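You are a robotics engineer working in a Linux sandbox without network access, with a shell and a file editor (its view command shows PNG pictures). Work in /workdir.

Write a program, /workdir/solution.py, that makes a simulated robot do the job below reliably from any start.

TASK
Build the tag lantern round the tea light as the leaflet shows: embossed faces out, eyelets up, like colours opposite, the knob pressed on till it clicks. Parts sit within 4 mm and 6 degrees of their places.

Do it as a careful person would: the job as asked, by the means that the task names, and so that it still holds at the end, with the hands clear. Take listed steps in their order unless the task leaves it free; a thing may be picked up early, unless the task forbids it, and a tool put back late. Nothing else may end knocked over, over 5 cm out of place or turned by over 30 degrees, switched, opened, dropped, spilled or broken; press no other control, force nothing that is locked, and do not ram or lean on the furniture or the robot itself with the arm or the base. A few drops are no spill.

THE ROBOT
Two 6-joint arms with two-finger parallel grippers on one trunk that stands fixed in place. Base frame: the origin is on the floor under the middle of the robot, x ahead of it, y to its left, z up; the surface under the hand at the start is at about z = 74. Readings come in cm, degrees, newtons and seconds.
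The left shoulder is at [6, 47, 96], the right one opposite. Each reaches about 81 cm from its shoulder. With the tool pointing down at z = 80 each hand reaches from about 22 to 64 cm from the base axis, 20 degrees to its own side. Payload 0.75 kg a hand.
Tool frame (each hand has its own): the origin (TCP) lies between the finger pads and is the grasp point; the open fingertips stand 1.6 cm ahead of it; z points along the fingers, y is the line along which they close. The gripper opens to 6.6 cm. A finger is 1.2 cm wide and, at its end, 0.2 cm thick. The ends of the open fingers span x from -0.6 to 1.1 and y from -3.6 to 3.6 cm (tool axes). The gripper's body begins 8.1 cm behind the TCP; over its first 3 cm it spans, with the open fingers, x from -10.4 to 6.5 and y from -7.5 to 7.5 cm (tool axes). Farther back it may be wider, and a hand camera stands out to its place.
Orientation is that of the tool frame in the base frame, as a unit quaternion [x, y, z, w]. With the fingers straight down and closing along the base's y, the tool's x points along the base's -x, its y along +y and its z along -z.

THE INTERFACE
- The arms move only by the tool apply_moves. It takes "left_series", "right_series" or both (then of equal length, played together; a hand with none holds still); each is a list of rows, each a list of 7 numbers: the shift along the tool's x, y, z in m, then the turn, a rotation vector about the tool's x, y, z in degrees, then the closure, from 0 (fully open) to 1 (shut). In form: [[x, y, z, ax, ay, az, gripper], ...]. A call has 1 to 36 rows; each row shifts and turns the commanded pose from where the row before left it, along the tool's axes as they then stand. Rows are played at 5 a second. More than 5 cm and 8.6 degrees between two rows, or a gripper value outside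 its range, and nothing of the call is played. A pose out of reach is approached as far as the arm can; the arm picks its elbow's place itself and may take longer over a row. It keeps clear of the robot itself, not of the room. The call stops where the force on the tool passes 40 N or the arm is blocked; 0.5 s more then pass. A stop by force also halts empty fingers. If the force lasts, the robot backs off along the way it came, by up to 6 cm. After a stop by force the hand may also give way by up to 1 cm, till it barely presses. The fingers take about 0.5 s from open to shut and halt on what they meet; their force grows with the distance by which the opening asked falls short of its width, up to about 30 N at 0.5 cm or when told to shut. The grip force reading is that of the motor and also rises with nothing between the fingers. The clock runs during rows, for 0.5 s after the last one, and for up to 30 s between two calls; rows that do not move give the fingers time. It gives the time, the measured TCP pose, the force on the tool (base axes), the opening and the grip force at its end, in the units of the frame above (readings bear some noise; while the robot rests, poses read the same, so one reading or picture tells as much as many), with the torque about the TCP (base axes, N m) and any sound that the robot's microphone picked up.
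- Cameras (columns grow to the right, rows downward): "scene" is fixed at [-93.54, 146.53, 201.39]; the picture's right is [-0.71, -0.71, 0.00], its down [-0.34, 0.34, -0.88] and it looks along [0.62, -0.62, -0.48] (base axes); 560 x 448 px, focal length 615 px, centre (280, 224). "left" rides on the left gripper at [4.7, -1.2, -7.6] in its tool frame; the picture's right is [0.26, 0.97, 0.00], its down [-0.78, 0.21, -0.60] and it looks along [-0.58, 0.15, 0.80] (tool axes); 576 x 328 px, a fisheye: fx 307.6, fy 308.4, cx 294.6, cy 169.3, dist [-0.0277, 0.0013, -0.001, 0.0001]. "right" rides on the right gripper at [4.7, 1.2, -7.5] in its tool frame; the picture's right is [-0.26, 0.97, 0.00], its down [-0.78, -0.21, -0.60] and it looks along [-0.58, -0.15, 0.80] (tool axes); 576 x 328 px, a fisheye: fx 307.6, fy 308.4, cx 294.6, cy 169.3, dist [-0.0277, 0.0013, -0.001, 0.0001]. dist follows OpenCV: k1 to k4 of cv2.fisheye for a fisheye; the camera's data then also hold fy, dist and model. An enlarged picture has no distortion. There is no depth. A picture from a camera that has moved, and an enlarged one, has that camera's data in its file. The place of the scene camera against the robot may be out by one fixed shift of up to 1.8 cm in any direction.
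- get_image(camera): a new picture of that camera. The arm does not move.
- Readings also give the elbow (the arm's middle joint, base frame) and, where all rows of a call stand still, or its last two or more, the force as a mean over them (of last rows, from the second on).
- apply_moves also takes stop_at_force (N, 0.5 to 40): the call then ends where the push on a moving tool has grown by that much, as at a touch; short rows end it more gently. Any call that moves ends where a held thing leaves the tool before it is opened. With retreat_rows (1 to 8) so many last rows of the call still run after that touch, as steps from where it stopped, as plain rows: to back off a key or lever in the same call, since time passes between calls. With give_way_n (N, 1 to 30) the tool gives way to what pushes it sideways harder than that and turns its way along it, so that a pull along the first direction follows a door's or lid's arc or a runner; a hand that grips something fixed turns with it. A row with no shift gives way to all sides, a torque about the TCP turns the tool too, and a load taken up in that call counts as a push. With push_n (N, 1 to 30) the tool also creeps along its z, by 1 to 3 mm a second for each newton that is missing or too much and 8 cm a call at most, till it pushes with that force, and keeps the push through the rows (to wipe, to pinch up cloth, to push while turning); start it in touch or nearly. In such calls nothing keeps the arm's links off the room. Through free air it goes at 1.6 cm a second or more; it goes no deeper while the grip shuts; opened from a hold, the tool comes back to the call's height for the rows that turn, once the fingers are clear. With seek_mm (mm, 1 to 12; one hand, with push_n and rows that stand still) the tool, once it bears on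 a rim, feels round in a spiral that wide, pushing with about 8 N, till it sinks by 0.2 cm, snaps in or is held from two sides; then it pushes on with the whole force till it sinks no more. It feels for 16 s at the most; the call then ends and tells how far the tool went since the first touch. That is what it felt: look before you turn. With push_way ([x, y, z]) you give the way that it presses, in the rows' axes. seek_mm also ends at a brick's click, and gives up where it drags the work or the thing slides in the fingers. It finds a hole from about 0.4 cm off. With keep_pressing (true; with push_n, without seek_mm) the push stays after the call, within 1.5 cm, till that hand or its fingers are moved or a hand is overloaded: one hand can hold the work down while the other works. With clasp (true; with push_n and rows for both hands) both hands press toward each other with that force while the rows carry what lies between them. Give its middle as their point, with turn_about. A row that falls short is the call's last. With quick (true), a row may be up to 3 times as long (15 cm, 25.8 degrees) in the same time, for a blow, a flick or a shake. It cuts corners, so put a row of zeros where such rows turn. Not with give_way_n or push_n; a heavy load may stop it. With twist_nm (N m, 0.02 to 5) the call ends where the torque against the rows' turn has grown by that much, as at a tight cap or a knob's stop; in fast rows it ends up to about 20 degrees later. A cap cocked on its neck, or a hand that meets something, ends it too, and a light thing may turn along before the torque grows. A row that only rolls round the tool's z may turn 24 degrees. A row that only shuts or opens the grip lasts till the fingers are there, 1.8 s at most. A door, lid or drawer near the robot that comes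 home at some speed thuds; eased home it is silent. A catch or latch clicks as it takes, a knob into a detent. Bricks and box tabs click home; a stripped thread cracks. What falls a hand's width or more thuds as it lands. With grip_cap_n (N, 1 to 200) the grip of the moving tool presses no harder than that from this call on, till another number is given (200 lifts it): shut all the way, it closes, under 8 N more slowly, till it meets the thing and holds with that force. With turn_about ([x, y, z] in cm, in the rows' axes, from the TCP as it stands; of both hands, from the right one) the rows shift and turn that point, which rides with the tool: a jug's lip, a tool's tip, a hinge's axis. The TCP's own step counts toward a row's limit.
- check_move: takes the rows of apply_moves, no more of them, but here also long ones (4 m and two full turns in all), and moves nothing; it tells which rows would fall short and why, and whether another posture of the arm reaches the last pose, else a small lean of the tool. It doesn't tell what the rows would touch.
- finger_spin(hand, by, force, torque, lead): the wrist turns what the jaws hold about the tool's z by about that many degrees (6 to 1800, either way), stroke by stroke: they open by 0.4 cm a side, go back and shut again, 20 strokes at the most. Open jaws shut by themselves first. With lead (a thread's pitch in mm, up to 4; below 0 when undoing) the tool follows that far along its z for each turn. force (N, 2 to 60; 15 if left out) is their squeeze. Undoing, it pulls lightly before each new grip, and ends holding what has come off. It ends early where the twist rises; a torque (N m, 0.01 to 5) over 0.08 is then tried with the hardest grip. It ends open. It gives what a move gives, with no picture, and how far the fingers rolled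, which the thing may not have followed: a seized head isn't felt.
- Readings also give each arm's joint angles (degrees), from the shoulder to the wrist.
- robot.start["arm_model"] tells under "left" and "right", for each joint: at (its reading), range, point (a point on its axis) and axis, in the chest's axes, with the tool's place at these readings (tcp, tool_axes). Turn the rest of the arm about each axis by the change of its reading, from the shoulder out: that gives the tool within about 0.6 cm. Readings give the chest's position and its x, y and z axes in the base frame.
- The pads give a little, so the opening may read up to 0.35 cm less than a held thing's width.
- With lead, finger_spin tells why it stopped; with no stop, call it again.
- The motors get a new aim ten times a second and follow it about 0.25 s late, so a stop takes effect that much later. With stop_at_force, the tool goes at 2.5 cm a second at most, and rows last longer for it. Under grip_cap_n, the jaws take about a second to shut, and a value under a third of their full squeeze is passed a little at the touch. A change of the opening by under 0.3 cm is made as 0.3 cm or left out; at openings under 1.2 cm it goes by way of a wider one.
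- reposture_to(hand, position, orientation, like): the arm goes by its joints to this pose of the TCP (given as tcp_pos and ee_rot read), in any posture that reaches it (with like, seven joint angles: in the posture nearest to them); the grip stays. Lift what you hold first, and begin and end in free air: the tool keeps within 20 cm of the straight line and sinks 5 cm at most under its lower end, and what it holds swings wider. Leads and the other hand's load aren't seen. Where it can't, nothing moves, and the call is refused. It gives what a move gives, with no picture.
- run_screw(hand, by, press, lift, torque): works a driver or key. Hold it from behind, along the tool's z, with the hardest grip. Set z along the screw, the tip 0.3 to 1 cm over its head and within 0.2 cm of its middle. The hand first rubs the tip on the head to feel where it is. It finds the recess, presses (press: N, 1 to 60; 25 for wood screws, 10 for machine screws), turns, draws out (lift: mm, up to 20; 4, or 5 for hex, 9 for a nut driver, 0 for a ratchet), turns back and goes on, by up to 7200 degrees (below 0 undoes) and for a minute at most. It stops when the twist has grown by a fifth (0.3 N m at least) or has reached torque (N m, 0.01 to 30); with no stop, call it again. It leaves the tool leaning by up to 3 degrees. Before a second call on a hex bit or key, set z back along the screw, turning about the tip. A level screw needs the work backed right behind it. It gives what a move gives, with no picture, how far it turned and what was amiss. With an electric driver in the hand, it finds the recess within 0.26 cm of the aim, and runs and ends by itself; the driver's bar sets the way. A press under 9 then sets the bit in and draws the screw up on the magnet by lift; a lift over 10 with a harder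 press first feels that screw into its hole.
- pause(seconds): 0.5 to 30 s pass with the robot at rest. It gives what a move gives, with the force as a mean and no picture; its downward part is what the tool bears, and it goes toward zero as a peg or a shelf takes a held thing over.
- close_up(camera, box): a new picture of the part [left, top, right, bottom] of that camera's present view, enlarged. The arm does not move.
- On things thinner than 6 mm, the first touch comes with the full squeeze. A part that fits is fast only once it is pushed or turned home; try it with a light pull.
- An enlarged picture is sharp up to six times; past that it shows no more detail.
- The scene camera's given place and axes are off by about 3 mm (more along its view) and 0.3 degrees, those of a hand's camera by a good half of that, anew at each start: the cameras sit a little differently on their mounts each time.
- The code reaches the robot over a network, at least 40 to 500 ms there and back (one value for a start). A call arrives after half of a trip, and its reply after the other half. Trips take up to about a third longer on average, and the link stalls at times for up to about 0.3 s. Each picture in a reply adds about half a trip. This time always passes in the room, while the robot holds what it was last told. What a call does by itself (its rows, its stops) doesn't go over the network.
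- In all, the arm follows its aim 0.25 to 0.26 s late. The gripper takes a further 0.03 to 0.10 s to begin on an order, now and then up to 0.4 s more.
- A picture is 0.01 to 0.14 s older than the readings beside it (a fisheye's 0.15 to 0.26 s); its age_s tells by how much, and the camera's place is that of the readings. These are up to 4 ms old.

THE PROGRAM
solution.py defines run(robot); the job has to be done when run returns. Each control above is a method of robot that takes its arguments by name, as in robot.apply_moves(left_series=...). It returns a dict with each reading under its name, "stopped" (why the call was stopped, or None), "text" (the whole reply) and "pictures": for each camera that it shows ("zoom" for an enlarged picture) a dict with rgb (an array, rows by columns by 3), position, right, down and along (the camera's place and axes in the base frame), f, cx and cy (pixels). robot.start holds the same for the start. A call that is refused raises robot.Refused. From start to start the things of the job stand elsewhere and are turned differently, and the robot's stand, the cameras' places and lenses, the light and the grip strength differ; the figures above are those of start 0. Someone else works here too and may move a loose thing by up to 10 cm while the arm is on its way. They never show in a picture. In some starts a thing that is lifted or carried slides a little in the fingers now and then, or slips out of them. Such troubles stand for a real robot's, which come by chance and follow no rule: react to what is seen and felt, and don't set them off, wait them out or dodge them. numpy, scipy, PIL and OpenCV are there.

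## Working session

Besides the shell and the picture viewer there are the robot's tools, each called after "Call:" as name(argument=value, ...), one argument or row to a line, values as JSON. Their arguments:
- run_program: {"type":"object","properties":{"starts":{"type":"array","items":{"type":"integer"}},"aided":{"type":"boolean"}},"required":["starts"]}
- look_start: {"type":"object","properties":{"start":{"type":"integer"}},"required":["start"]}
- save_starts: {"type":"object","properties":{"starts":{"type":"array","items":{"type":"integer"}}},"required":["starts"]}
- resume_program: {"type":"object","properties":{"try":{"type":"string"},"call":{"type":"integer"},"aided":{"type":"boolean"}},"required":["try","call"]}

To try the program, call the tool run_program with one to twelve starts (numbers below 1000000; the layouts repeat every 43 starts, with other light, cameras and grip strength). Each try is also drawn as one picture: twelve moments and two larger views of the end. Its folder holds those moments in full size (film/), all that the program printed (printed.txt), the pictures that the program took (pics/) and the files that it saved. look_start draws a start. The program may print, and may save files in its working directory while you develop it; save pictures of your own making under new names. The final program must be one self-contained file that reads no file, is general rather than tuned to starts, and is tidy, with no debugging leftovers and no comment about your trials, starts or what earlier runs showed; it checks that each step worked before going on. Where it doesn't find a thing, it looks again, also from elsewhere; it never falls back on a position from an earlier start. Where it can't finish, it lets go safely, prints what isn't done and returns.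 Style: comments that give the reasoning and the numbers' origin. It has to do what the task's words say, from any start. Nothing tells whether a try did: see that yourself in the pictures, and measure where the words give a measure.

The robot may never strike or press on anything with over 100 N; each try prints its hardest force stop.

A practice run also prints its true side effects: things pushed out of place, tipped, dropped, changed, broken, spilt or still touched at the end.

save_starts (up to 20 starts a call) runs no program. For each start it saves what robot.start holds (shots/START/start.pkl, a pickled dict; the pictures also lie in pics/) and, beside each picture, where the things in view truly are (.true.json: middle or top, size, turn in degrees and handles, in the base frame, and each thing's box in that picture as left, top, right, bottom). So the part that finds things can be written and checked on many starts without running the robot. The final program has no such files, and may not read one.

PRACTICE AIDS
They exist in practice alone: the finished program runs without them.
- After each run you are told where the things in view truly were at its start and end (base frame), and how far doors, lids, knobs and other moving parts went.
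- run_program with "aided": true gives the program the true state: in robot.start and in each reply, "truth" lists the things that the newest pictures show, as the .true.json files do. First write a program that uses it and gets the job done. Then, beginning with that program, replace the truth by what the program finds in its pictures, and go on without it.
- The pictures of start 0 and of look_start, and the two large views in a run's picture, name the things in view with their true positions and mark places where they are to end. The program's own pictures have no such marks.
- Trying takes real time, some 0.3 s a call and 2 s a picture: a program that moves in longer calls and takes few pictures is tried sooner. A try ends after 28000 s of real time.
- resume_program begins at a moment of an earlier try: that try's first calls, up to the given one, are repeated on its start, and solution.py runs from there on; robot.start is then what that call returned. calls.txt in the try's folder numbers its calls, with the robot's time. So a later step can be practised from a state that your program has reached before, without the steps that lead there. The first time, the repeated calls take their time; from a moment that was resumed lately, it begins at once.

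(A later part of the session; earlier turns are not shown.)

```bash
cd /workdir && cat src/p55_survey.py src/p50_cell.py
```

```text
# ======================================================================================
# The survey: the arms' offsets, and where the parts lie.
# ======================================================================================

GRID_STEP = 0.5
GRID = np.stack(np.meshgrid(np.arange(24, 68, GRID_STEP), np.arange(-62, 54, GRID_STEP), indexing="ij"), -1)


def patches(views, test, width, heights, known=()):
    """A map of the table: how much each place looks like a patch of that colour and width."""
    total, count = np.zeros((2, GRID[..., 0].size))
    for view, z in itertools.product(views, heights):
        points = np.c_[GRID.reshape(-1, 2), np.full(len(total), z)]
        seen = view.sees(points, known)
        if seen.any():
            total[seen] += test(view.colours(view.project(points[seen])))
            count[seen] += 1
    share = (total / (count + 0.3 * len(heights))).reshape(GRID.shape[:2])
    inner, outer = (cv2.blur(share, (2 * int(size / GRID_STEP / 2) + 1,) * 2) for size in (0.8 * width, width + 5))
    return inner - outer


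def peaks(score, count, least=0.1):
    """The best places on a map, 4 cm or more apart."""
    score, found = score.copy(), []
    while len(found) < count and score.max() > least:
        found.append(GRID[np.unravel_index(score.argmax(), score.shape)])
        score[np.linalg.norm(GRID - found[-1], axis=-1) < 4] = 0
    return found


def board_pose(score, places):
    """The pose of a board that puts all its places on high spots of a map."""
    best = -np.inf, None
    for yaw in range(-30, 31, 2):
        steps = np.round(np.array(places) @ turn([0, 0, yaw])[:2, :2].T / GRID_STEP).astype(int)
        total = sum(np.roll(np.sqrt(score.clip(0)), -step, (0, 1)) for step in steps)
        if total.max() > best[0]:
            best = total.max(), upright([*GRID[np.unravel_index(total.argmax(), total.shape)], BOARD_Z], yaw)
    return best[1]


def axis_turns(tilts, apart):
    """Turns that tilt the z axis by these angles, in directions about `apart` degrees from each other."""
    return [turn(tilt * heading(way)) for tilt in tilts
            for way in np.linspace(0, 360, max(1, round(360 * np.sin(tilt * RAD) / apart)), endpoint=False)]


# How a loose part shows from afar (colour, width, height), and how it may lie: the height of its
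# origin over the ground and the doubt of that, the turns to try and the doubt of the tilt round each.
Look = collections.namedtuple("Look", "test width height origin depth turns tilt")
QUARTER = [turn([0, 0, yaw]) for yaw in range(0, 90, 15)]
LOOKS = {FOOT: Look(is_dark_wood, 10, 76.0, FOOT_HEIGHT, 1.2, QUARTER, 3),
         FRAME: Look(is_dark_wood, 9, 76.3, 0.7, 0.6, QUARTER, 6),
         ROOF: Look(is_red_copper, 8, 76.5, 1.3, 0.6, QUARTER, 7),
         TEA_LIGHT: Look(is_cream, 3.8, 76.0, 0.2, 0.4, axis_turns((0, 20), 20), 7),
         KNOB: Look(is_jet, 2, 75.6, 1.05, 0.25, axis_turns(range(0, 181, 30), 30), 10)}
ENOUGH_SUPPORT = 0.55


class Survey(Cell):
    def __init__(self, robot):
        super().__init__(robot)
        self.foot, self.tea_light = Body(np.eye(4), FOOT, name="foot"), Body(np.eye(4), TEA_LIGHT, name="tea light")
        self.frame, self.roof = Body(np.eye(4), FRAME, name="frame"), Body(np.eye(4), ROOF, name="roof")
        self.knob = Body(np.eye(4), KNOB, name="knob")
        self.posts, self.tags = [], []

    def survey(self):
        # Until the parts are known, the hands keep above all that may stand on the table.
        unknown = Body(np.eye(4), make_blocks(((25, 70), (-55, 45), (70, 90)), ((63, 90), (-30, 30), (70, 102))))
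        self.furniture.append(unknown)
        self.calibrate()
        left, right = self.overlook(self.left), self.overlook(self.right)
        self.posts = self.find_board(self.left, left, POST_BOARD, POST_PLACES, {POST: is_jet})
        self.tags = self.find_board(self.right, right, TAG_BOARD, TAG_PLACES, {PINK_TAG: is_pink, TEAL_TAG: is_teal})
        # The leaflet's nearest end stands 15 cm or more behind the tag board's middle, and it leans
        # back by 29 degrees. The table begins 20 cm before that middle.
        x = self.tags[0].parent.at[0]
        leaflet = np.vstack([box_corners((x + front, x + 45), (-60, 30), (z,)) for front, z in ((15, 74), (29.5, 101))])
        self.furniture.append(Body(np.eye(4), Shape().solid(leaflet, edges=False)))
        self.furniture.remove(unknown)
        self.table_front = x - 19
        self.find(self.left, self.frame, left)
        self.find(self.left, self.tea_light, left)
        self.find(self.right, self.roof, right)

    def park(self, arm):
        side = np.sign(arm.shoulder[1])
        self.travel(arm, tool([32, 40 * side, 105], -20 * side))

    def calibrate(self):
        """Each joint truly stands some degrees off its reading. Both hands look at the foot from
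        three sides; the offsets are those under which it is one foot, lying flat on the table."""
        for _ in range(3):
            sightings = []
            for arm in (self.left, self.right):
                arm.offsets, arm.doubt = np.zeros(6), RAW_DOUBT
            for arm in (self.left, self.right):
                self.park(self.other(arm))
                for slant, swing in ((35, 0), (50, 25), (40, -25)):
                    self.sight_foot(arm, slant, swing, bool(sightings))
                    sightings.append((arm, arm.joints(), inverse(self.foot.T) @ arm.hand.world))
                    misfit = self.solve_offsets(sightings)
            # If the foot was moved meanwhile, the sightings don't agree.
            if misfit < 4:
                self.left.doubt = self.right.doubt = HAND_DOUBT
                self.things.append(self.foot)
                return
        raise Trouble("the arms' offsets could not be measured")

    def sight_foot(self, arm, slant, swing, known):
        """Lays the foot on a picture, with the hand taken to be where it is believed."""
        spots = [self.foot.at] * known + [np.array([x, y, 76.0]) for x, y in ((46, -3), (42, 8), (42, -14), (55, -3))]
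        for spot in spots:
            points = spot + square_stack((6, 0))
            self.travel(arm, self.viewpoint(arm, points, 30, slant, [bearing(spot - arm.shoulder) + swing], sight=[]), 3)
            look = LOOKS[FOOT]
            score = patches([self.overview(arm)], look.test, look.width, [look.height])
            for place in peaks(score * (np.abs(GRID[..., 1]) < 22), 2):
                if self.examine(arm, self.foot, place)[0] > ENOUGH_SUPPORT:
                    return
        raise Lost(self.foot)

    def solve_offsets(self, sightings):
        """Fits the offsets and the foot's place; returns the largest misfit, in units of the usual one."""
        def foot_at(x):
            return upright([x[12], x[13], TABLE_Z + FOOT_HEIGHT], x[14])

        def misfits(x):
            found = []
            for arm, joints, from_foot in sightings:
                hand = arm.kinematics.forward(joints + (x[:6] if arm is self.left else x[6:12]))
                quarter = 90 * np.round((yaw_of(hand @ inverse(from_foot)) - x[14]) / 90)
                found.append(difference(hand, foot_at(x) @ upright((0, 0, 0), quarter) @ from_foot))
            return np.r_[(np.array(found) / [0.2, 0.2, 0.3, 0.3, 0.3, 0.3]).ravel(), x[:12] / 4]

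        fit = least_squares(misfits, np.r_[self.left.offsets, self.right.offsets, self.foot.at[:2], yaw_of(self.foot.T)])
        self.left.offsets, self.right.offsets, self.foot.T = fit.x[:6], fit.x[6:12], foot_at(fit.x)
        return np.abs(fit.fun).max()

    def overview(self, arm):
        """The camera's whole view; the hands count as a little larger than they are, lest they pass for parts."""
        view = self.picture(arm)
        own = Body(arm.hand.T, make_hand(round(arm.reading("opening"), 1), 0.3))
        view.blockers = [own] + [Body(T, shape) for shape, T in self.other(arm).bodies()]
        return view

    def overlook(self, arm, again=0):
        """Three views of the arm's half of the table; each time `again`, from other places."""
        side, views = np.sign(arm.shoulder[1]), []
        self.park(self.other(arm))
        for y, swing in ((13, 0), (27, 0), (41, -15)) if again % 2 == 0 else ((8, -25), (22, 20), (46, -30)):
            x = 34 + 6 * again
            self.travel(arm, tool((x, y * side, 101), swing * side, -12 + 8 * again * (abs(y) < 15)), 3)
            views.append(self.overview(arm))
        return views

    def find_board(self, arm, views, shape, places, kinds):
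        """Finds a board by the four parts that stand on it, and returns those."""
        for again in range(1, 4):
            maps = {kind: patches(views, test, 2, (78, 80.5, 83)) for kind, test in kinds.items()}
            board = Body(board_pose(sum(maps.values()), places), shape, doubt=(0.7, 0.7, 0.02, 0.05, 0.05, 3), name="board")
            parts = []
            for x, y in places:
                near = np.linalg.norm(GRID - apply(board.T, [x, y, 0])[:2], axis=-1) < 1.5
                kind = max(maps, key=lambda kind: maps[kind][near].sum())
                parts.append(Body(upright((x, y, 0), 180), kind, board, name="post" if kind is POST else "tag"))
            self.things += [board] + parts
            points = np.vstack([apply(part.world, part.shape.corners) for part in parts])
            self.park(self.other(arm))
            self.travel(arm, self.viewpoint(arm, points, 34, 45, [yaw_of(board.T)], sight=[]), 3)
            fit = Fit([self.picture(arm, points, 2)], parts, [board]).search().run()
            if min(fit.support(part)[0] for part in parts) > 0.25:
                return parts
            del self.things[-5:]
            views = self.overlook(arm, again % 3)
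        raise Trouble(f"the {parts[0].name}s are nowhere to be seen")

    def ground(self, place):
        """The height of the table or board at a place."""
        boards = [body for body in self.things if body.name == "board"]
        on_board = any(np.abs(apply(inverse(board.T), [*place[:2], 0])[:2]).max() < 13 for board in boards)
        return BOARD_Z if on_board else TABLE_Z

    def examine(self, arm, part, place):
        """Lays a part, turned every way it may lie, on an enlarged picture of a place."""
        look = LOOKS[part.shape]
        half = 0.6 * look.width
        view = self.picture(arm, np.r_[place, look.height] + square_stack((half, -1), (half, 2)), 1.5)
        part.parent = None
        return self.try_turns([view], part, [*place, self.ground(place) + look.origin]), view

    def try_turns(self, views, part, at):
        look, tries = LOOKS[part.shape], []
        part.doubt = np.array([0.7, 0.7, look.depth, look.tilt, look.tilt, 6])
        for R in look.turns:
            part.T = pose(at, R)
            share, count = Fit(views, [part], [part]).search().search(0.4).polish((5, 3)).support()
            tries.append((share * ramp(count, 10, 40), part.T))
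        share, part.T = max(tries, key=lambda tried: tried[0])
        return share

    def find(self, arm, part, views=None):
        """Finds a loose part: first its colour from afar, then its edges from two sides."""
        look = LOOKS[part.shape]
        if part in self.things:
            self.things.remove(part)
        for again in range(3):
            views = views if views and not again else self.overlook(arm, again)
            score = patches(views, look.test, look.width, [look.height], self.things)
            if part is not self.foot:
                score[np.linalg.norm(GRID - self.foot.at[:2], axis=-1) < 6] = 0
            for place in peaks(score, 3):
                if self.inspect(arm, part, place):
                    self.things.append(part)
                    return
        raise Trouble(f"the {part.name} is nowhere to be seen")

    def inspect(self, arm, part, place):
        look = LOOKS[part.shape]
        points = np.r_[place, look.height] + square_stack((0.4 * look.width, 0))
        radial = bearing(points[0] - arm.shoulder)
        sight = [(body.shape, body.world) for body in self.things if body is not part]
        self.park(self.other(arm))
        # The part may reach 7 cm above the table, and so may others that are yet to be found.
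        low = [(make_blocks(((20, 70), (-62, 50), (70, 81))), np.eye(4))]
        distance = 15 + look.width
        self.travel(arm, self.viewpoint(arm, points, distance, 35, [radial + 25], low, sight), 3)
        share, first = self.examine(arm, part, place)
        if share < 0.8 * ENOUGH_SUPPORT:
            return False
        self.travel(arm, self.viewpoint(arm, points, distance, 55, [radial - 25], low, sight), 3)
        second = self.picture(arm, apply(part.world, part.shape.corners), 1.5)
        Fit([second], [part], [arm.hand]).search(1.5).search(0.4)
        self.try_turns([first, second], part, part.at)
        fit = Fit([first, second], [part], [part, first.camera.parent, arm.hand]).search(0.3).polish()
        return fit.support()[0] > ENOUGH_SUPPORT


# ======================================================================================
# The cell: both arms among the things, free paths, and looking.
# ======================================================================================

def strain(joints):
    """0 for an easy posture; about 1 for a stretched elbow or a straight or twisted wrist."""
    return (ramp(joints[2], 50, 24) ** 2 + ramp(joints[4], 35, 14) ** 2 + ramp(joints[4], 105, 122) ** 2
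            + 0.5 * (joints[3] / 90) ** 2 + (joints[5] / 165) ** 4)


class Cell:
    def __init__(self, robot):
        self.link = Link(robot)
        self.left, self.right = Arm(self.link, "left"), Arm(self.link, "right")
        table, stand = ((15, 100), (-75, 75), (60, TABLE_Z)), ((-25, 20), (-65, 65), (60, 86))
        wall = (-25, 100), (-75, -62), (60, 140)
        self.furniture = [Body(np.eye(4), make_blocks(box)) for box in (table, stand, wall)]
        self.things = []

    def other(self, arm):
        return self.right if arm is self.left else self.left

    def obstacles(self, arm, ignore=()):
        """All that this arm must keep clear of, as (shape, pose)."""
        standing = [body for body in self.furniture + self.things if body not in ignore and not (
            body.rides_on(self.left.hand) or body.rides_on(self.right.hand))]
        return [(body.shape, body.world) for body in standing]

    def room(self, mine, obstacles, enough=0.0):
        """The least gap between two sets of (shape, pose); it stops short once under `enough`."""
        least = 6.0
        for shape, T in mine:
            for other, U in obstacles:
                least = min(least, gap_between(shape, T, other, U))
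                if least < enough:
                    return least
        return least

    def choose(self, arm, options, obstacles, margin=0.2):
        """The best of several plans, each (cost, [(tool pose, opening), ...], *whatever is to be returned).

        Strained postures and narrow gaps add to the cost."""
        postures, gaps, ranked = {}, {}, []
        for cost, stations, *rest in options:
            keys = [((np.round(T, 3) + 0.0).tobytes(), opening) for T, opening in stations]
            for key, (T, _) in zip(keys, stations):
                if key not in postures:
                    postures[key] = arm.posture(T)
                if postures[key] is None:
                    break
            else:
                ranked.append((cost + max(strain(postures[key]) for key in keys), keys, stations, rest))
        best, best_cost = None, np.inf
        for cost, keys, stations, rest in sorted(ranked, key=lambda plan: plan[0]):
            if cost >= best_cost:
                break
            for key, (T, opening) in zip(keys, stations):
                if key not in gaps:
                    gaps[key] = self.room([(make_hand(opening), T), arm.bodies(postures[key])[1]], obstacles, margin)
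                if gaps[key] < margin:
                    break
            else:
                cost += sum(0.6 * ramp(gaps[key], margin + 1.0, margin) ** 2 for key in keys)
                if cost < best_cost:
                    best, best_cost = rest, cost
        return best

    def travel(self, arm, T, margin=1.5):
        """Goes to a pose by the joints, over whatever stands between."""
        arm.seen_error = np.eye(4)
        first, last = arm.joints(), arm.posture(T)
        last = None if last is None else arm.solve(T, last)
        if last is None:
            raise Trouble(f"the {arm.side} arm can't reach {np.round(T[:3, 3])}")
        obstacles = self.obstacles(arm) + self.other(arm).bodies()
        ends = [(arm.pose(joints)[:3, 3], self.room(arm.bodies(joints), obstacles, -9) - 0.15) for joints in (first, last)]

        if ends[1][1] < -0.3:
            raise Trouble(f"there is no room for the {arm.side} hand at {np.round(T[:3, 3])}")

        def is_free(a, b):
            path = pace([a, b])
            for joints in path[len(path) // 2:] + path[:len(path) // 2]:
                mine = arm.bodies(joints)
                if is_easy(a) and is_easy(b) and not is_easy(joints):
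                    return False
                # Within 5 cm of either end the gap may be as narrow as it is there.
                need = min(margin, *(gap + 0.3 * max(0, np.linalg.norm(mine[0][1][:3, 3] - at) - 5) for at, gap in ends))
                if self.room(mine, obstacles, need) < need:
                    return False
            return True

        if is_free(first, last):
            return arm.follow(pace([first, last]))
        # Routes grow from both ends until two of them meet: first up, then back along the fingers, then anyhow.
        routes, random = ([[first]], [[last]]), np.random.default_rng(0)
        for attempt in range(240):
            own, others = routes[attempt % 2], routes[1 - attempt % 2]
            stage = attempt // 2
            route = own[-1] if stage < 6 else own[random.integers(len(own))]
            here = arm.pose(route[-1])
            step = -5 * here[:3, 2] if stage % 2 else 6 * UP
            if stage >= 6:
                step, here = step + random.normal(size=3) * 5, here @ pose(R=turn(random.normal(size=3) * 12))
            via = arm.solve(shifted(here, step), route[-1])
            if via is not None and is_easy(via) and is_free(route[-1], via):
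                own.append(route + [via])
                for far in others[::-1][:4]:
                    if is_free(via, far[-1]):
                        route = own[-1] + far[::-1]
                        return arm.follow(pace(route[::-1] if attempt % 2 else route))
        raise Trouble(f"the {arm.side} arm has no free way to {np.round(T[:3, 3])}")

    def picture(self, arm, points=None, pad=0.6):
        """An enlarged picture of these points and `pad` cm round them, or the camera's whole view."""
        blockers = [arm.hand, self.other(arm).hand] + self.things
        if points is None or not len(points):
            picture = self.link.call("get_image", camera=arm.side)["pictures"][arm.side]
            gain = white_balance(picture["rgb"], arm.gain)
            arm.gain = 0.7 * arm.gain + 0.3 * gain  # exposure changes with the view; enlarged pictures get the mean
            return View(picture, arm.camera, blockers, gain)
        local = apply(inverse(arm.camera.world), points)
        pixels = project(arm.lens, local)
        pad *= arm.lens["f"] / np.linalg.norm(local, axis=1).min()
        low, high = np.maximum(pixels.min(0) - pad, 0), np.minimum(pixels.max(0) + pad, HAND_PICTURE)
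        half = np.minimum(max(48, (high - low).max() / 2), HAND_PICTURE / 2)  # 96 pixels make a sixfold zoom
        middle = np.clip((low + high) / 2, half, HAND_PICTURE - half)
        box = [int(value) for value in (*(middle - half), *(middle + half))]
        return View(self.link.call("close_up", camera=arm.side, box=box)["pictures"]["zoom"], arm.camera, blockers, arm.gain)

    def viewpoint(self, arm, points, distance, slant, azimuth=None, extra=(), sight=None):
        """A free pose from which the camera sees the points, from about `distance` cm away,
        `slant` degrees off the vertical and, if given, looking toward one of the `azimuth` directions.

        `extra` lists further obstacles; `sight` what may hide the points, if not the obstacles."""
        middle = points.mean(0)
        obstacles = self.obstacles(arm) + self.other(arm).bodies() + list(extra)
        radial = bearing(middle - arm.shoulder)
        ranked = []
        for toward, lean, roll, up, far in itertools.product(
                range(-75, 76, 15), (0, 15, 30, 45, 60), (0, -45, 45, -90, 90), (15, 3), (1, 1.2, 1.45, 1.75)):
            T = tool((0, 0, 0), radial + toward, lean, roll)
            way = T[:3, :3] @ arm.mount[:3, :3] @ [0, -np.sin(up * RAD), np.cos(up * RAD)]
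            cost = ((np.arccos(-way[2]) / RAD - slant) / 15) ** 2 + 3 * (far - 1) + abs(roll) / 300 + 0.2 * (up < 10)
            if azimuth is not None:
                cost += (np.abs(wrap(bearing(way) - np.array(azimuth))).min() / 20) ** 2
            if cost < 6:
                eye = middle - way * distance * far
                T[:3, 3] = eye - T[:3, :3] @ arm.mount[:3, 3]
                joints = arm.posture(T)
                if joints is not None:
                    ranked.append((cost + strain(joints), joints, T, eye))
        best, best_cost = None, np.inf
        for cost, joints, T, eye in sorted(ranked, key=lambda option: option[0]):
            if cost >= best_cost:
                break
            mine = arm.bodies(joints)
            cost += 8 * (1 - in_sight(eye, points, (obstacles if sight is None else sight) + mine).mean())
            if cost < best_cost and self.room(mine, obstacles, 2.5) >= 2.5:
                best, best_cost = T, cost
        if best is None:
            raise Trouble(f"the {arm.side} hand finds no place to look from")
        return best


def pace(route):
    """Joint angles along a route, one set for a row; each leg starts and ends gently."""
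    path = []
    for a, b in zip(route, route[1:]):
        # About 3 cm or 7 degrees of the tool's motion make the longest step.
        length = np.abs((b - a) / [3, 3, 4, 7, 7, 7]).max()
        count = int(1.4 * length) + 2 if length > 0 else 0
        path += [a + (b - a) * (1 - np.cos(np.pi * k / count)) / 2 for k in range(1, count + 1)]
    return path or [route[-1]]


HAND_PICTURE = np.array([576, 328])
```

```bash
cd /workdir && cat src/p10_geometry.py src/p15_colours.py src/p20_shapes.py
```

```text
import collections
import functools
import itertools

import cv2
import numpy as np
from scipy.optimize import least_squares
from scipy.spatial import ConvexHull
from scipy.spatial.transform import Rotation

# ======================================================================================
# Geometry. Lengths are in cm and angles in degrees; a pose is a 4 x 4 matrix.
# ======================================================================================

UP = np.array([0.0, 0.0, 1.0])
DOWN = np.diag([-1.0, 1.0, -1.0])  # the tool's axes with the fingers straight down
RAD = np.pi / 180


def turn(vector):
    """The rotation matrix of a rotation vector."""
    return cv2.Rodrigues(np.asarray(vector, float) * RAD)[0]


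def turn_of(R):
    return Rotation.from_matrix(R[:3, :3]).as_rotvec() / RAD


def pose(at=(0, 0, 0), R=None):
    T = np.eye(4)
    T[:3, 3] = at
    if R is not None:
        T[:3, :3] = R
    return T


def rigid(at, axes):
    """A pose from axes that rounding has left not quite square."""
    return pose(at, Rotation.from_matrix(np.transpose(axes)).as_matrix())


def upright(at, yaw=0.0):
    return pose(at, turn([0, 0, yaw]))


def inverse(T):
    return pose(-T[:3, :3].T @ T[:3, 3], T[:3, :3].T)


def apply(T, points):
    return np.asarray(points, float) @ T[:3, :3].T + T[:3, 3]


def shifted(T, by):
    """T moved along the base's axes."""
    return pose(T[:3, 3] + by, T[:3, :3])


def twist(six):
    return pose(six[:3], turn(six[3:]))


def difference(A, B):
    """Shift and turn that lead from pose B to pose A, in the base's axes."""
    return np.r_[A[:3, 3] - B[:3, 3], turn_of(A[:3, :3] @ B[:3, :3].T)]


def between(A, B, part):
    """The pose that lies that part of the way from A to B."""
    way = part * difference(B, A)
    return pose(A[:3, 3] + way[:3], turn(way[3:]) @ A[:3, :3])


def unit(v):
    return v / np.maximum(np.linalg.norm(v, axis=-1, keepdims=True), 1e-12)


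def yaw_of(T):
    return np.arctan2(T[1, 0], T[0, 0]) / RAD


def tilt_of(T):
    return np.arccos(np.clip(T[2, 2], -1, 1)) / RAD


def bearing(v):
    return np.arctan2(v[1], v[0]) / RAD


def heading(angle):
    return np.array([np.cos(angle * RAD), np.sin(angle * RAD), 0.0])


def wrap(angle, period=360.0):
    return (angle + period / 2) % period - period / 2


def tool(at, toward=0.0, lean=0.0, roll=0.0):
    """A tool pose: the fingers point down, leaning `toward` a compass direction."""
    return pose(at, turn([0, 0, toward]) @ turn([0, -lean, 0]) @ DOWN @ turn([0, 0, roll]))


def box_corners(x, y, z):
    return np.array(list(itertools.product(x, y, z)), float)


def square_stack(*levels):
    """Corners of squares about the z axis, given as (half width, z)."""
    return np.vstack([box_corners((-h, h), (-h, h), (z,)) for h, z in levels])


def round_stack(*levels, sides=32):
    """Points on circles about the z axis, given as (radius, z)."""
    a = np.arange(sides) * 2 * np.pi / sides
    return np.vstack([np.c_[r * np.cos(a), r * np.sin(a), np.full(sides, z)] for r, z in levels])


def hull_planes(points):
    """The planes (normal, offset) of a convex hull; inside is where all are negative."""
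    planes = ConvexHull(points).equations
    return planes[np.unique(np.round(planes, 4) + 0.0, axis=0, return_index=True)[1]]


# ======================================================================================
# Colours. Each test takes pixels (R, G, B) and tells from 0 to 1 how well they fit.
# ======================================================================================

def ramp(value, none, full):
    return np.clip((value - none) / (full - none), 0, 1)


def white_balance(rgb, gain):
    """The gains that bring the lit table top to the colour for which these tests are made;
    in a picture with little of it, the gains so far."""
    pixels = rgb.reshape(-1, 3)[::7] + 1.0
    wood = pixels[(np.abs(pixels[:, 1:] / pixels[:, :1] - [0.78, 0.5]) < [0.13, 0.17]).all(1) & (pixels[:, 0] > 60)]
    if len(wood) < 0.15 * len(pixels):
        return gain
    low, high = np.percentile(wood[:, 0], [50, 90])
    return np.array([187, 146, 96]) / np.median(wood[(wood[:, 0] >= low) & (wood[:, 0] <= high)], axis=0)


def is_black(rgb):
    return ramp(rgb.max(-1), 95, 60)


def is_walnut(rgb):
    return ramp(rgb[..., 0], 170, 140) * ramp(rgb[..., 0] - rgb[..., 2], -4, 4)


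def is_pink(rgb):
    red = rgb[..., 0] + 8
    return ramp(rgb[..., 1] / red, 0.66, 0.54) * ramp((rgb[..., 2] - rgb[..., 1]) / red, -0.10, -0.02)


def is_teal(rgb):
    return ramp((rgb[..., 1] - rgb[..., 0]) / (rgb[..., 1] + 12), 0.04, 0.2)


def is_copper(rgb):
    red = rgb[..., 0] + 4
    return np.maximum(ramp(rgb[..., 1] / red, 0.64, 0.54) * ramp((rgb[..., 1] - rgb[..., 2]) / red, 0.02, 0.08),
                      0.7 * ramp(red, 215, 245))


def is_white(rgb):
    """In the shade, white takes on the table's brown."""
    return (0.35 + 0.65 * ramp(rgb[..., 2] / (rgb[..., 0] + 4), 0.55, 0.68)) * ramp(rgb[..., 1], 50, 80)


def is_card(rgb):
    red = rgb[..., 0] + 4
    return (ramp(rgb[..., 1] / red, 0.55, 0.65) * ramp(rgb[..., 1] / red, 0.98, 0.9)
            * ramp(rgb[..., 2] / red, 0.82, 0.72) * ramp(red, 45, 75))


# The tests above only tell an edge's inside from its outside. These must pick a part out of the whole table.

def is_dark_wood(rgb):
    red = rgb[..., 0] + 2
    return ramp(red, 160, 135) * ramp(red, 30, 45) * ramp(np.abs(rgb[..., 1] / red - 0.77), 0.19, 0.12)


def is_red_copper(rgb):
    red = rgb[..., 0] + 2
    return ramp(rgb[..., 1] / red, 0.64, 0.56) * ramp((rgb[..., 1] - rgb[..., 2]) / red, 0.06, 0.12)


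def is_cream(rgb):
    red = rgb[..., 0] + 2
    blue = rgb[..., 2] / red
    return np.maximum(ramp(blue, 0.68, 0.76) * ramp(blue, 0.96, 0.9) * ramp(red, 120, 160), ramp(rgb[..., 2], 210, 235))


def is_jet(rgb):
    return ramp(rgb.max(-1), 80, 52)


# ======================================================================================
# Shapes: what the parts and the hand look like, as edges to be found in pictures and
# convex solids that hide what lies behind them.
# ======================================================================================

class Shape:
    """Edge samples (point, direction, the normals of both faces) and convex solids."""

    def __init__(self, *colours):
        self.colours = colours  # tests for what lies inside an edge; most parts have just one
        self.samples = np.zeros((0, 16))
        self.solids = []
        self.corners = np.zeros((0, 3))
        self.dots = np.zeros((0, 3))  # along the solids' edges, for measuring gaps

    def edge(self, a, b, n1, n2, smooth=False, inner=False, colour=0, sided=False, step=0.2, margin=0.08):
        """A smooth edge shows only as an outline; behind an inner one lies the part itself;
        a sided one is the rim of its first face, and shows only with that."""
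        a, b = np.array(a, float), np.array(b, float)
        length = np.linalg.norm(b - a)
        margin = min(margin, length / 3)
        count = max(1, int(round((length - 2 * margin) / step)))
        at = margin + (np.arange(count) + 0.5) * (length - 2 * margin) / count
        rest = np.r_[(b - a) / length, unit(np.array(n1, float)), unit(np.array(n2, float)), smooth, inner, colour, sided]
        rows = np.c_[a + at[:, None] * rest[:3], np.tile(rest, (count, 1))]
        self.samples = np.vstack([self.samples, rows])

    def loop(self, corners, face, hole=False, **options):
        """The rim of a flat face, or of a hole in it; corners run anticlockwise about `face`."""
        for a, b in zip(corners, np.roll(corners, -1, axis=0)):
            self.edge(a, b, face, np.cross(b - a, face) * (-1 if hole else 1), **options)

    def solid(self, points, edges=True, **options):
        hull, dots = ConvexHull(points), [self.dots]
        for i, neighbours in enumerate(hull.neighbors):
            for j in neighbours[neighbours > i]:
                n1, n2 = hull.equations[i, :3], hull.equations[j, :3]
                if n1 @ n2 < 0.9999:
                    a, b = points[np.intersect1d(hull.simplices[i], hull.simplices[j])]
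                    dots.append(np.linspace(a, b, min(int(np.linalg.norm(b - a) / 0.7), 24) + 2))
                    if edges:
                        self.edge(a, b, n1, n2, **{"smooth": n1 @ n2 > 0.75, **options})
        dots = np.vstack(dots)
        self.dots = dots[np.unique(np.round(dots / 0.25), axis=0, return_index=True)[1]]
        self.solids.append(hull_planes(points))
        self.corners = np.vstack([self.corners, points])
        self.low, self.high = self.corners.min(0), self.corners.max(0)
        return self

    def distance(self, points, far=6.0):
        """How near the nearest of the points comes (never overstated; below 0 inside)."""
        points = points[((points > self.low - far) & (points < self.high + far)).all(1)]
        if not len(points):
            return far
        return min(far, *((points @ planes[:, :3].T + planes[:, 3]).max(1).min() for planes in self.solids))

    def hides(self, eye, points):
        """Which of the points the solids hide from the eye (both in the shape's frame)."""
        hidden = np.zeros(len(points), bool)
        if not len(points) or (np.maximum(eye, points.max(0)) < self.low).any() or (
                np.minimum(eye, points.min(0)) > self.high).any():
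            return hidden
        way = eye - points
        far = np.linalg.norm(way, axis=1)
        way = way / far[:, None]
        for planes in self.solids:
            height = points @ planes[:, :3].T + planes[:, 3] + 0.015  # an edge must not hide itself
            rate = way @ planes[:, :3].T
            cross = -height / np.where(np.abs(rate) < 1e-9, 1e-9, rate)
            enter = np.where(rate < 0, cross, 0).max(1).clip(0)
            leave = np.where(rate >= 0, cross, np.inf).min(1)
            hidden |= enter < np.minimum(leave, far)
        return hidden


def gap_between(shape, T, other, U):
    """The gap between two shapes: where convex solids meet, an edge of one enters the other."""
    across = inverse(U) @ T
    corners = apply(across, shape.corners)
    apart = np.maximum(corners.min(0) - other.high, other.low - corners.max(0)).max()
    if apart > 3:
        return apart
    near = other.distance(apply(across, shape.dots))
    return min(near, shape.distance(apply(inverse(across), other.dots)))


def square(half, z, centre=(0, 0)):
    return np.array([[centre[0] + half * x, centre[1] + half * y, z]
                     for x, y in ((1, -1), (1, 1), (-1, 1), (-1, -1))])


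def circle(radius, z, centre=(0, 0), sides=24):
    return round_stack((radius, z), sides=sides) + [centre[0], centre[1], 0]


TABLE_Z = 74.0
BOARD_Z = TABLE_Z + 0.8
FOOT_HEIGHT = 2.2
PITCH = 3.15  # sockets, posts and the frame's holes lie this far from both centre lines
CORNERS = [np.array([x * PITCH, y * PITCH, 0.0]) for x, y in ((1, 1), (-1, 1), (-1, -1), (1, -1))]
SOCKET_DEPTH = 1.6
RECESS_DEPTH = 0.5
POST_LENGTH = 12.6
PIN_LENGTH = 0.8
TAG_WIDTH, TAG_HEIGHT = 5.4, 10.8
FRAME_HEIGHT = 1.0
SPIGOT_DEPTH = 1.0
CUPOLA_TOP = 3.6


def make_foot():
    """Origin: the middle of the top face."""
    shape = Shape(is_walnut)
    shape.solid(square_stack((5, -FOOT_HEIGHT), (5, 0)), edges=False)
    shape.loop(square(5, 0), UP, margin=0.5, step=0.3)
    shape.loop(square(5, -FOOT_HEIGHT)[::-1], -UP, margin=0.5, step=0.6)
    for corner in CORNERS:
        shape.loop(square(0.825, 0, corner), UP, hole=True, inner=True, margin=0.12)
    shape.loop(circle(2.0, 0, sides=40), UP, hole=True, inner=True, step=0.4)
    return shape


def make_post():
    """Origin: the middle of the lower end. A groove 0.32 wide runs down each face."""
    shape = Shape(is_black)
    top = POST_LENGTH
    shape.solid(square_stack((0.8, 0), (0.8, top)), edges=False)
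    shape.solid(round_stack((0.35, top), (0.35, top + 0.5), (0.15, top + PIN_LENGTH), sides=8), edges=False)
    for k in range(4):
        x, y, _ = turn([0, 0, 90 * k]).T
        shape.edge(0.8 * (x + y), 0.8 * (x + y) + (top - 0.15) * UP, x, y, step=0.3)
        for side in (y, -y):
            lip, mouth = 0.8 * x + 0.16 * side, 0.8 * x + 0.24 * side + top * UP
            shape.edge(lip, lip + (top - 0.3) * UP, x, -side, inner=True, step=0.7)
            shape.edge(lip, 0.8 * (x + side), x, -UP, step=0.08, margin=0.05)
            shape.edge(mouth, 0.8 * (x + side) + top * UP, x, UP, step=0.1, margin=0.04)
            shape.edge(mouth, mouth - 0.35 * x, -side, UP, inner=True, step=0.1, margin=0.04)
    return shape


def make_tag(colour):
    """Origin: the middle of the lower edge; the embossed, coloured face looks along +x."""
    shape = Shape(colour, is_card)
    y, z = TAG_WIDTH / 2, TAG_HEIGHT
    face = np.array([[0.1, y, 0], [0.1, y, z - 0.73], [0.1, y - 0.73, z],
                     [0.1, 0.73 - y, z], [0.1, -y, z - 0.73], [0.1, -y, 0]])
    shape.solid(np.vstack([face, face * [-1, 1, 1]]), edges=False)
    x = np.array([1.0, 0, 0])
    for a, b in zip(face, np.roll(face, -1, axis=0)):
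        # The coloured face counts wherever it shows; the bare back and rim only where they make the outline.
        rim = unit(np.cross(b - a, x))
        shape.edge(a, b, x, rim, sided=True, step=0.25)
        shape.edge(a, b, rim, x, smooth=True, colour=1, sided=True, step=0.25)
        shape.edge(a - 0.2 * x, b - 0.2 * x, rim, -x, smooth=True, colour=1, step=0.25)
    return shape


def make_tea_light():
    """Origin: the middle of the underside."""
    shape = Shape(is_white).solid(round_stack((1.9, 0), (1.9, 1.65), sides=40))
    return shape.solid(round_stack((0.3, 1.65), (0.42, 2.3), (0.05, 3.6), sides=8), edges=False)


def make_frame():
    """Origin: the middle of the underside."""
    shape = Shape(is_walnut)
    for k in range(4):
        shape.solid(box_corners((2.2, 4.5), (-4.5, 4.5), (0, FRAME_HEIGHT)) @ turn([0, 0, 90 * k]), edges=False)
    for z, way in ((FRAME_HEIGHT, 1), (0, -1)):
        shape.loop(square(4.5, z)[::way], way * UP, step=0.3)
        shape.loop(square(2.2, z)[::way], way * UP, hole=True, inner=True, step=0.3)
    for corner in CORNERS:
        shape.loop(circle(0.4, FRAME_HEIGHT, corner, sides=12), UP, hole=True, inner=True)
    return shape


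def make_roof():
    """Origin: the middle of the eaves' underside; below it the spigot, above the cupola and its pin."""
    shape = Shape(is_copper)
    shape.solid(square_stack((4.3, 0), (4.3, 0.2), (1.47, 1.97)), step=0.3)
    shape.solid(square_stack((1.49, 1.96), (1.49, CUPOLA_TOP - 0.2), (1.3, CUPOLA_TOP)), inner=True, step=0.15)
    shape.solid(round_stack((0.3, 0), (0.3, 0.6), (0.17, PIN_LENGTH), sides=12) + CUPOLA_TOP * UP, inner=True)
    return shape.solid(square_stack((2.1, -SPIGOT_DEPTH), (2.1, 0)), edges=False)


def make_knob():
    """Origin: the middle; the hole is in the flange, at the lower end."""
    shape = Shape(is_black).solid(round_stack((0.8, -1.1), (0.8, -0.9), (0.66, -0.7), sides=20), step=0.15)
    shape.loop(circle(0.3, -1.1, sides=12)[::-1], -UP, hole=True, inner=True)
    ball = (0.66, -0.7), (1.0, -0.2), (1.0, 0.6), (0.65, 1.0), (0.02, 1.1)
    return shape.solid(round_stack(*ball, sides=20), smooth=True, step=0.15)


@functools.lru_cache(None)
def make_hand(opening, margin=0.0):
    """The hand in its tool frame: two wedge fingers, the rail, the motor and two cameras."""
    shape = Shape()
    m = margin
    for side in (1, -1):
        finger = np.vstack([box_corners((-wide - m, wide + m), (inner - m, outer + m), (z,))
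                            for wide, inner, outer, z in ((0.6, 0, 0.2, 1.6 + m), (2.8, 0.35, 2.2, -4.0),
                                                          (2.8, 0.45, 2.7, -5.5), (2.1, 0.45, 2.7, -8.1))])
        shape.solid((finger + [0, opening / 2, 0]) * [1, side, 1], edges=False)
    for x, y, z in (((-2.2, 2.2), (-7.5, 7.5), (-10.8, -8.1)), ((-3.6, 3.6), (-4.5, 4.5), (-11.0, -10.2)),
                    ((-4.2, 2.2), (-3.0, 3.0), (-20.0, -10.2)), ((-13.5, -4.0), (-2.4, 2.4), (-15.0, -9.4)),
                    ((2.2, 6.5), (-2.4, 2.4), (-10.6, -8.1))):
        shape.solid(box_corners(*[(low - m, high + m) for low, high in (x, y, z)]), edges=False)
    return shape


def make_blocks(*boxes):
    """An obstacle made of boxes, each given by its ranges in x, y and z."""
    shape = Shape()
    for box in boxes:
        shape.solid(box_corners(*box), edges=False)
    return shape


# The boards' origins are the middles of their top faces, x pointing away from the robot.
SLAB = (-13, 13), (-13, 13), (TABLE_Z - BOARD_Z, 0)
POST_PLACES = [(8.5, y) for y in (-9, -3, 3, 9)]
TAG_PLACES = [(x, y) for x in (4, 10) for y in (-5.5, 5.5)]
POST_BOARD = make_blocks(SLAB, ((6.7, 10.3), (-10.9, 10.9), (0, 1.4)),
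                         *[((-8.5, -0.5), (y - 0.5, y + 0.5), (0, 0.8)) for y in (2.3, 9.9)])
TAG_BOARD = make_blocks(SLAB, ((-9.5, -3.4), (1.4, 7.5), (0, 1.0)),
                        *[((x - 1, x + 1), (y - 3.2, y + 3.2), (0, 2.2)) for x, y in TAG_PLACES])
FOREARM = make_blocks(((-3.2, 3.2), (-3.2, 3.2), (-3, 33)))
FOOT, POST, TEA_LIGHT, FRAME, ROOF = make_foot(), make_post(), make_tea_light(), make_frame(), make_roof()
PINK_TAG, TEAL_TAG, KNOB = make_tag(is_pink), make_tag(is_teal), make_knob()
```

```bash
cd /workdir && cat src/p30_vision.py
```

```text
# ======================================================================================
# Vision: poses are found by laying the shapes' edges on the edges in the pictures.
# ======================================================================================

class Body:
    """A frame with an uncertain pose against its parent (the base if there is none).

    `doubt` is the spread of that pose along and about its own axes."""

    def __init__(self, T, shape=None, parent=None, doubt=(0,) * 6, name=""):
        self.T, self.shape, self.parent, self.name = T, shape, parent, name
        self.doubt = np.array(doubt, float)

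    @property
    def world(self):
        return self.T if self.parent is None else self.parent.world @ self.T

    @property
    def at(self):
        return self.world[:3, 3]

    @property
    def middle(self):
        return apply(self.world, (self.shape.low + self.shape.high) / 2)

    def attach(self, parent):
        """Changes the parent and leaves the body where it is."""
        self.T, self.parent = self.world if parent is None else inverse(parent.world) @ self.world, parent

    def rides_on(self, other):
        return self is other or (self.parent is not None and self.parent.rides_on(other))


def put(bodies, poses):
    for body, T in zip(bodies, poses):
        body.T = T


class View:
    """A picture, the camera that took it, and the bodies that may stand in its way."""

    def __init__(self, picture, camera, blockers=(), gain=1.0):
        self.lens = {key: value for key, value in picture.items() if key != "rgb"}
        self.rgb = picture["rgb"].astype(np.float32) * np.float32(gain)
        self.soft = cv2.GaussianBlur(self.rgb, (0, 0), 0.9)
        self.camera, self.blockers = camera, list(blockers)
        self.size = np.array(self.rgb.shape[1::-1])

    def project(self, points):
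        return project(self.lens, apply(inverse(self.camera.world), points))

    def rays(self, pixels):
        """Unit directions, in the base's axes, of what shows at these pixels."""
        lens = self.lens
        flat = (np.asarray(pixels, float) - [lens["cx"], lens["cy"]]) / [lens["f"], lens.get("fy", lens["f"])]
        depth = np.ones(flat.shape[:-1])
        if "dist" in lens:
            bent = np.maximum(np.linalg.norm(flat, axis=-1), 1e-9)
            angle = bent
            for _ in range(4):
                angle = bent / fisheye_factor(lens, angle)
            depth = bent / np.tan(angle)
        return unit(np.concatenate([flat, depth[..., None]], -1)) @ self.camera.world[:3, :3].T

    def on_plane(self, pixels, z):
        rays, eye = self.rays(pixels), self.camera.at
        return eye + rays * ((z - eye[2]) / np.minimum(rays[..., 2:], -1e-6))

    def sees(self, points, bodies=(), border=3):
        eye = self.camera.world
        pixels = self.project(points)
        seen = ((pixels > border) & (pixels < self.size - border)).all(1) & ((points - eye[:3, 3]) @ eye[:3, 2] > 1)
        blockers = [(body.shape, body.world) for body in dict.fromkeys([*bodies, *self.blockers])]
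        seen[seen] = in_sight(eye[:3, 3], points[seen], blockers)
        return seen

    def colours(self, pixels):
        grid = (np.asarray(pixels) - 0.5).astype(np.float32)
        flat = grid.reshape(len(grid), -1, 2)
        taken = cv2.remap(self.soft, flat[..., 0], flat[..., 1], cv2.INTER_LINEAR, borderMode=cv2.BORDER_REPLICATE)
        return taken.reshape(grid.shape[:-1] + (3,))


def in_sight(eye, points, blockers):
    """Which of the points the eye sees past the blockers, given as (shape, pose)."""
    seen = np.ones(len(points), bool)
    for shape, T in blockers:
        back = inverse(T)
        seen[seen] = ~shape.hides(apply(back, eye), apply(back, points[seen]))
    return seen


def fisheye_factor(lens, angle):
    return 1 + sum(k * angle ** (2 * i + 2) for i, k in enumerate(lens["dist"]))


def project(lens, points):
    """Pixels of points that are given in the camera's axes."""
    if "dist" in lens:
        radius = np.maximum(np.linalg.norm(points[..., :2], axis=-1), 1e-9)
        angle = np.arctan2(radius, points[..., 2])
        scale = angle * fisheye_factor(lens, np.minimum(angle, 1.6)) / radius
    else:
        scale = 1 / np.maximum(points[..., 2], 1e-3)
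    return points[..., :2] * scale[..., None] * [lens["f"], lens.get("fy", lens["f"])] + [lens["cx"], lens["cy"]]


class Edges:
    """The edge samples of one body that one view shows, and how they move with the free poses."""

    def __init__(self, view, body, others, free, most=260):
        T, eye = body.world, view.camera.at
        rows = body.shape.samples
        sight = unit(apply(inverse(T), eye) - rows[:, :3])
        facing = np.c_[(sight * rows[:, 6:9]).sum(1), (sight * rows[:, 9:12]).sum(1)]
        smooth, inner, _, sided = rows[:, 12:].T > 0
        outline = facing.min(1) < 0
        keep = np.where(sided, facing[:, 0], facing.max(1)) > 0
        keep &= (outline | ~smooth) & (np.abs((sight * rows[:, 3:6]).sum(1)) < 0.995)
        keep[keep] = view.sees(apply(T, rows[keep, :3]), others)
        index = np.flatnonzero(keep)
        if len(index) > most:
            index = index[np.linspace(0, len(index) - 1, most).astype(int)]
        rows = rows[index]
        self.view, self.body, self.count = view, body, len(index)
        self.outer = ((outline | sided) & ~inner)[index]
        self.colour = rows[:, 14].astype(int)
        self.mirrors = (sided & (facing[:, 0] < 0.35))[index]  # a glossy face, seen at a grazing angle
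        self.points = points = apply(T, rows[:, :3])
        self.pixels = view.project(points)
        slope = np.stack([view.project(points + 0.01 * axis) - self.pixels for axis in np.eye(3)], -1) / 0.01
        self.tangent = unit(np.einsum("nij,nj->ni", slope, rows[:, 3:6] @ T[:3, :3].T))
        normal = self.tangent[:, ::-1] * [1, -1]
        pull = np.einsum("ni,nij->nj", normal, slope)
        away = (rows[:, 6:9] * ~sided[index, None] + rows[:, 9:12]) @ T[:3, :3].T
        outward = np.where((pull * away).sum(1) < 0, -1, 1)[:, None]
        self.normal, pull = normal * outward, pull * outward
        self.swell = np.linalg.norm(pull, axis=1) * self.outer  # pixels for each cm that the outline grows
        columns = []
        for node in free:
            W = node.world
            sign = int(body.rides_on(node)) - int(view.camera.rides_on(node))
            columns += [sign * pull @ W[:3, :3], sign * RAD * np.cross(points - W[:3, 3], pull) @ W[:3, :3]]
        self.jacobian = np.hstack(columns) if columns else np.zeros((self.count, 0))

    def scan(self, reach):
        """Edge strength (0 to 1) and colour gradient at each pixel step across the samples."""
        steps = np.arange(-reach - 3, reach + 4)
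        across = self.pixels[:, None] + steps[None, :, None] * self.normal[:, None]
        # Averaging along the edge calms the camera's grain and the parts' textures.
        rgb = sum(self.view.colours(across + k * self.tangent[:, None]) for k in (-4, -2, 0, 2, 4)) / 5
        gradient = np.linalg.norm(rgb[:, 4:-2] - rgb[:, 2:-4], axis=-1)
        # A step counts in proportion to the brightness there, so dark parts get their due.
        contrast = gradient / (rgb[:, 3:-3].mean(-1) + 25)
        strength = contrast ** 2 / (contrast ** 2 + 0.11 ** 2)
        own = np.choose(self.colour[:, None], [test(rgb) for test in self.body.shape.colours])
        own = np.maximum(own, 0.8 * self.mirrors[:, None])
        inside, outside = own[:, :-6], own[:, 6:]
        fits = np.where(self.outer[:, None], inside * (1 - 0.35 * outside), 0.3 + 0.7 * np.maximum(inside, outside))
        return strength * fits, gradient


class Fit:
    """Moves the free bodies, within their doubt, until the targets' edges lie on the pictures'."""

    def __init__(self, views, targets, free):
        self.views, self.targets, self.free = views, targets, free
        self.start = [node.T for node in free]
        self.spread = np.maximum(np.concatenate([node.doubt for node in free]), 1e-4)
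        self.random = np.random.default_rng(0)

    def edges(self):
        found = [Edges(view, body, self.targets, self.free) for view in self.views for body in self.targets]
        return [edges for edges in found if edges.count]

    def offset(self):
        """How far the free bodies have gone from their starts, in units of their doubt."""
        gone = [inverse(start) @ node.T for start, node in zip(self.start, self.free)]
        return np.concatenate([np.r_[T[:3, 3], turn_of(T)] for T in gone]) / self.spread

    def move(self, step):
        for node, six in zip(self.free, (step * self.spread).reshape(-1, 6)):
            node.T = node.T @ twist(six)

    def search(self, scale=1.0):
        """A random search that narrows round by round; edges are blurred to match its width."""
        groups = self.edges()
        if not groups:
            return self
        J = np.vstack([edges.jacobian for edges in groups]) * self.spread
        reach = int(np.clip(2.8 * scale * np.percentile(np.linalg.norm(J, axis=1), 85), 6, 110))
        strength = np.vstack([edges.scan(reach)[0] for edges in groups]).astype(np.float32)
        rows, gone = np.arange(len(J))[None] * strength.shape[1], self.offset()
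        # The few samples that alone tell of some direction count more than the many that say the same.
        weight = np.sqrt((J @ np.linalg.inv(J.T @ J + 4 * np.eye(len(gone))) * J).sum(1) + 1e-9)
        weight = (weight / weight.sum()).astype(np.float32)
        tries = self.random.normal(size=(1500, len(gone))) * scale * 1.2
        tries[0] = 0
        blur = reach / 9
        while True:
            table = cv2.dilate(strength, np.ones((1, 2 * int(blur / 2) + 1), np.uint8))
            table = cv2.GaussianBlur(table, (2 * int(2 * blur) + 1, 1), blur * 0.7)
            table -= 0.6 * cv2.blur(table, (2 * int(4 * blur) + 1, 1))  # busy texture is no edge
            table[:, [0, -1]] = 0
            moved = tries.astype(np.float32) @ J.T.astype(np.float32)
            taken = table.ravel()[rows + np.clip(moved + (reach + 0.5), 0, 2 * reach).astype(np.int32)]
            worth = taken @ weight - 0.0015 * ((tries + gone) ** 2).sum(1)
            best = tries[np.argsort(-worth)[:40]]
            if blur < 1.3:
                break
            # New tries scatter round the best ones by about the blur, in every direction that shows.
            scatter = np.linalg.inv(J.T @ J / len(J) / (0.6 * blur) ** 2 + np.eye(len(gone)) / (0.5 * scale) ** 2)
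            noise = self.random.normal(size=(760, len(gone))) @ np.linalg.cholesky(scatter).T
            tries = np.vstack([best, best[(self.random.random(760) ** 2 * 40).astype(int)] + noise])
            blur *= 0.68
        self.move(best[0])
        return self

    def polish(self, reaches=(6, 4, 3)):
        """Robust least squares on the nearest strong edge of each sample."""
        self.sigma = self.spread.copy()
        for reach in reaches:
            groups = self.edges()
            if not groups:
                break
            J = np.vstack([edges.jacobian for edges in groups]) * self.spread
            # Blur makes a part look some 0.2 mm larger or smaller; on a small one that would pass for distance.
            J = np.c_[J, np.vstack([0.02 * np.outer(edges.swell, [edges.body is body for body in self.targets])
                                    for edges in groups])]
            miss, weight = (np.concatenate(part) for part in zip(*(nearest_edge(edges, reach) for edges in groups)))
            step, gone = np.zeros(J.shape[1]), np.r_[self.offset(), np.zeros(len(self.targets))]
            for _ in range(5):
                # Neighbouring samples err alike, so each counts as if it were good to 2 pixels only.
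                w = weight / (1 + ((miss - J @ step) / (0.25 * reach)) ** 2) / 2.0 ** 2
                information = J.T @ (J * w[:, None]) + np.eye(len(step))
                step = np.linalg.solve(information, J.T @ (w * miss) - gone)
            self.move(step[:len(self.spread)])
            self.sigma = np.sqrt(np.diag(np.linalg.inv(information)))[:len(self.spread)] * self.spread
        return self

    def run(self):
        return self.search(1.0).search(0.3).polish()

    def support(self, body=None):
        """The share of the samples in sight that lie on an edge, and how many are in sight."""
        groups = [edges for edges in self.edges() if body in (None, edges.body)]
        if not groups:
            return 0.0, 0
        miss, weight = (np.concatenate(part) for part in zip(*(nearest_edge(edges, 3) for edges in groups)))
        return float(np.mean(ramp(weight, 0.1, 0.4) * (np.abs(miss) < 1.6))), len(miss)


def nearest_edge(edges, reach):
    """For each sample: how many pixels outward the best edge lies, and how strong it is."""
    strength, gradient = edges.scan(reach + 1)
    before, here, after = gradient[:, :-2], gradient[:, 1:-1], gradient[:, 2:]
    steps = np.arange(-reach, reach + 1)
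    worth = strength[:, 1:-1] * ((here >= before) & (here > after)) * np.exp(-0.5 * (steps / reach) ** 2)
    row, best = np.arange(len(worth)), worth.argmax(1)
    a, b, c = before[row, best], here[row, best], after[row, best]
    return steps[best] + np.clip(0.5 * (a - c) / np.minimum(a - 2 * b + c, -1e-6), -0.5, 0.5), worth[row, best]
```

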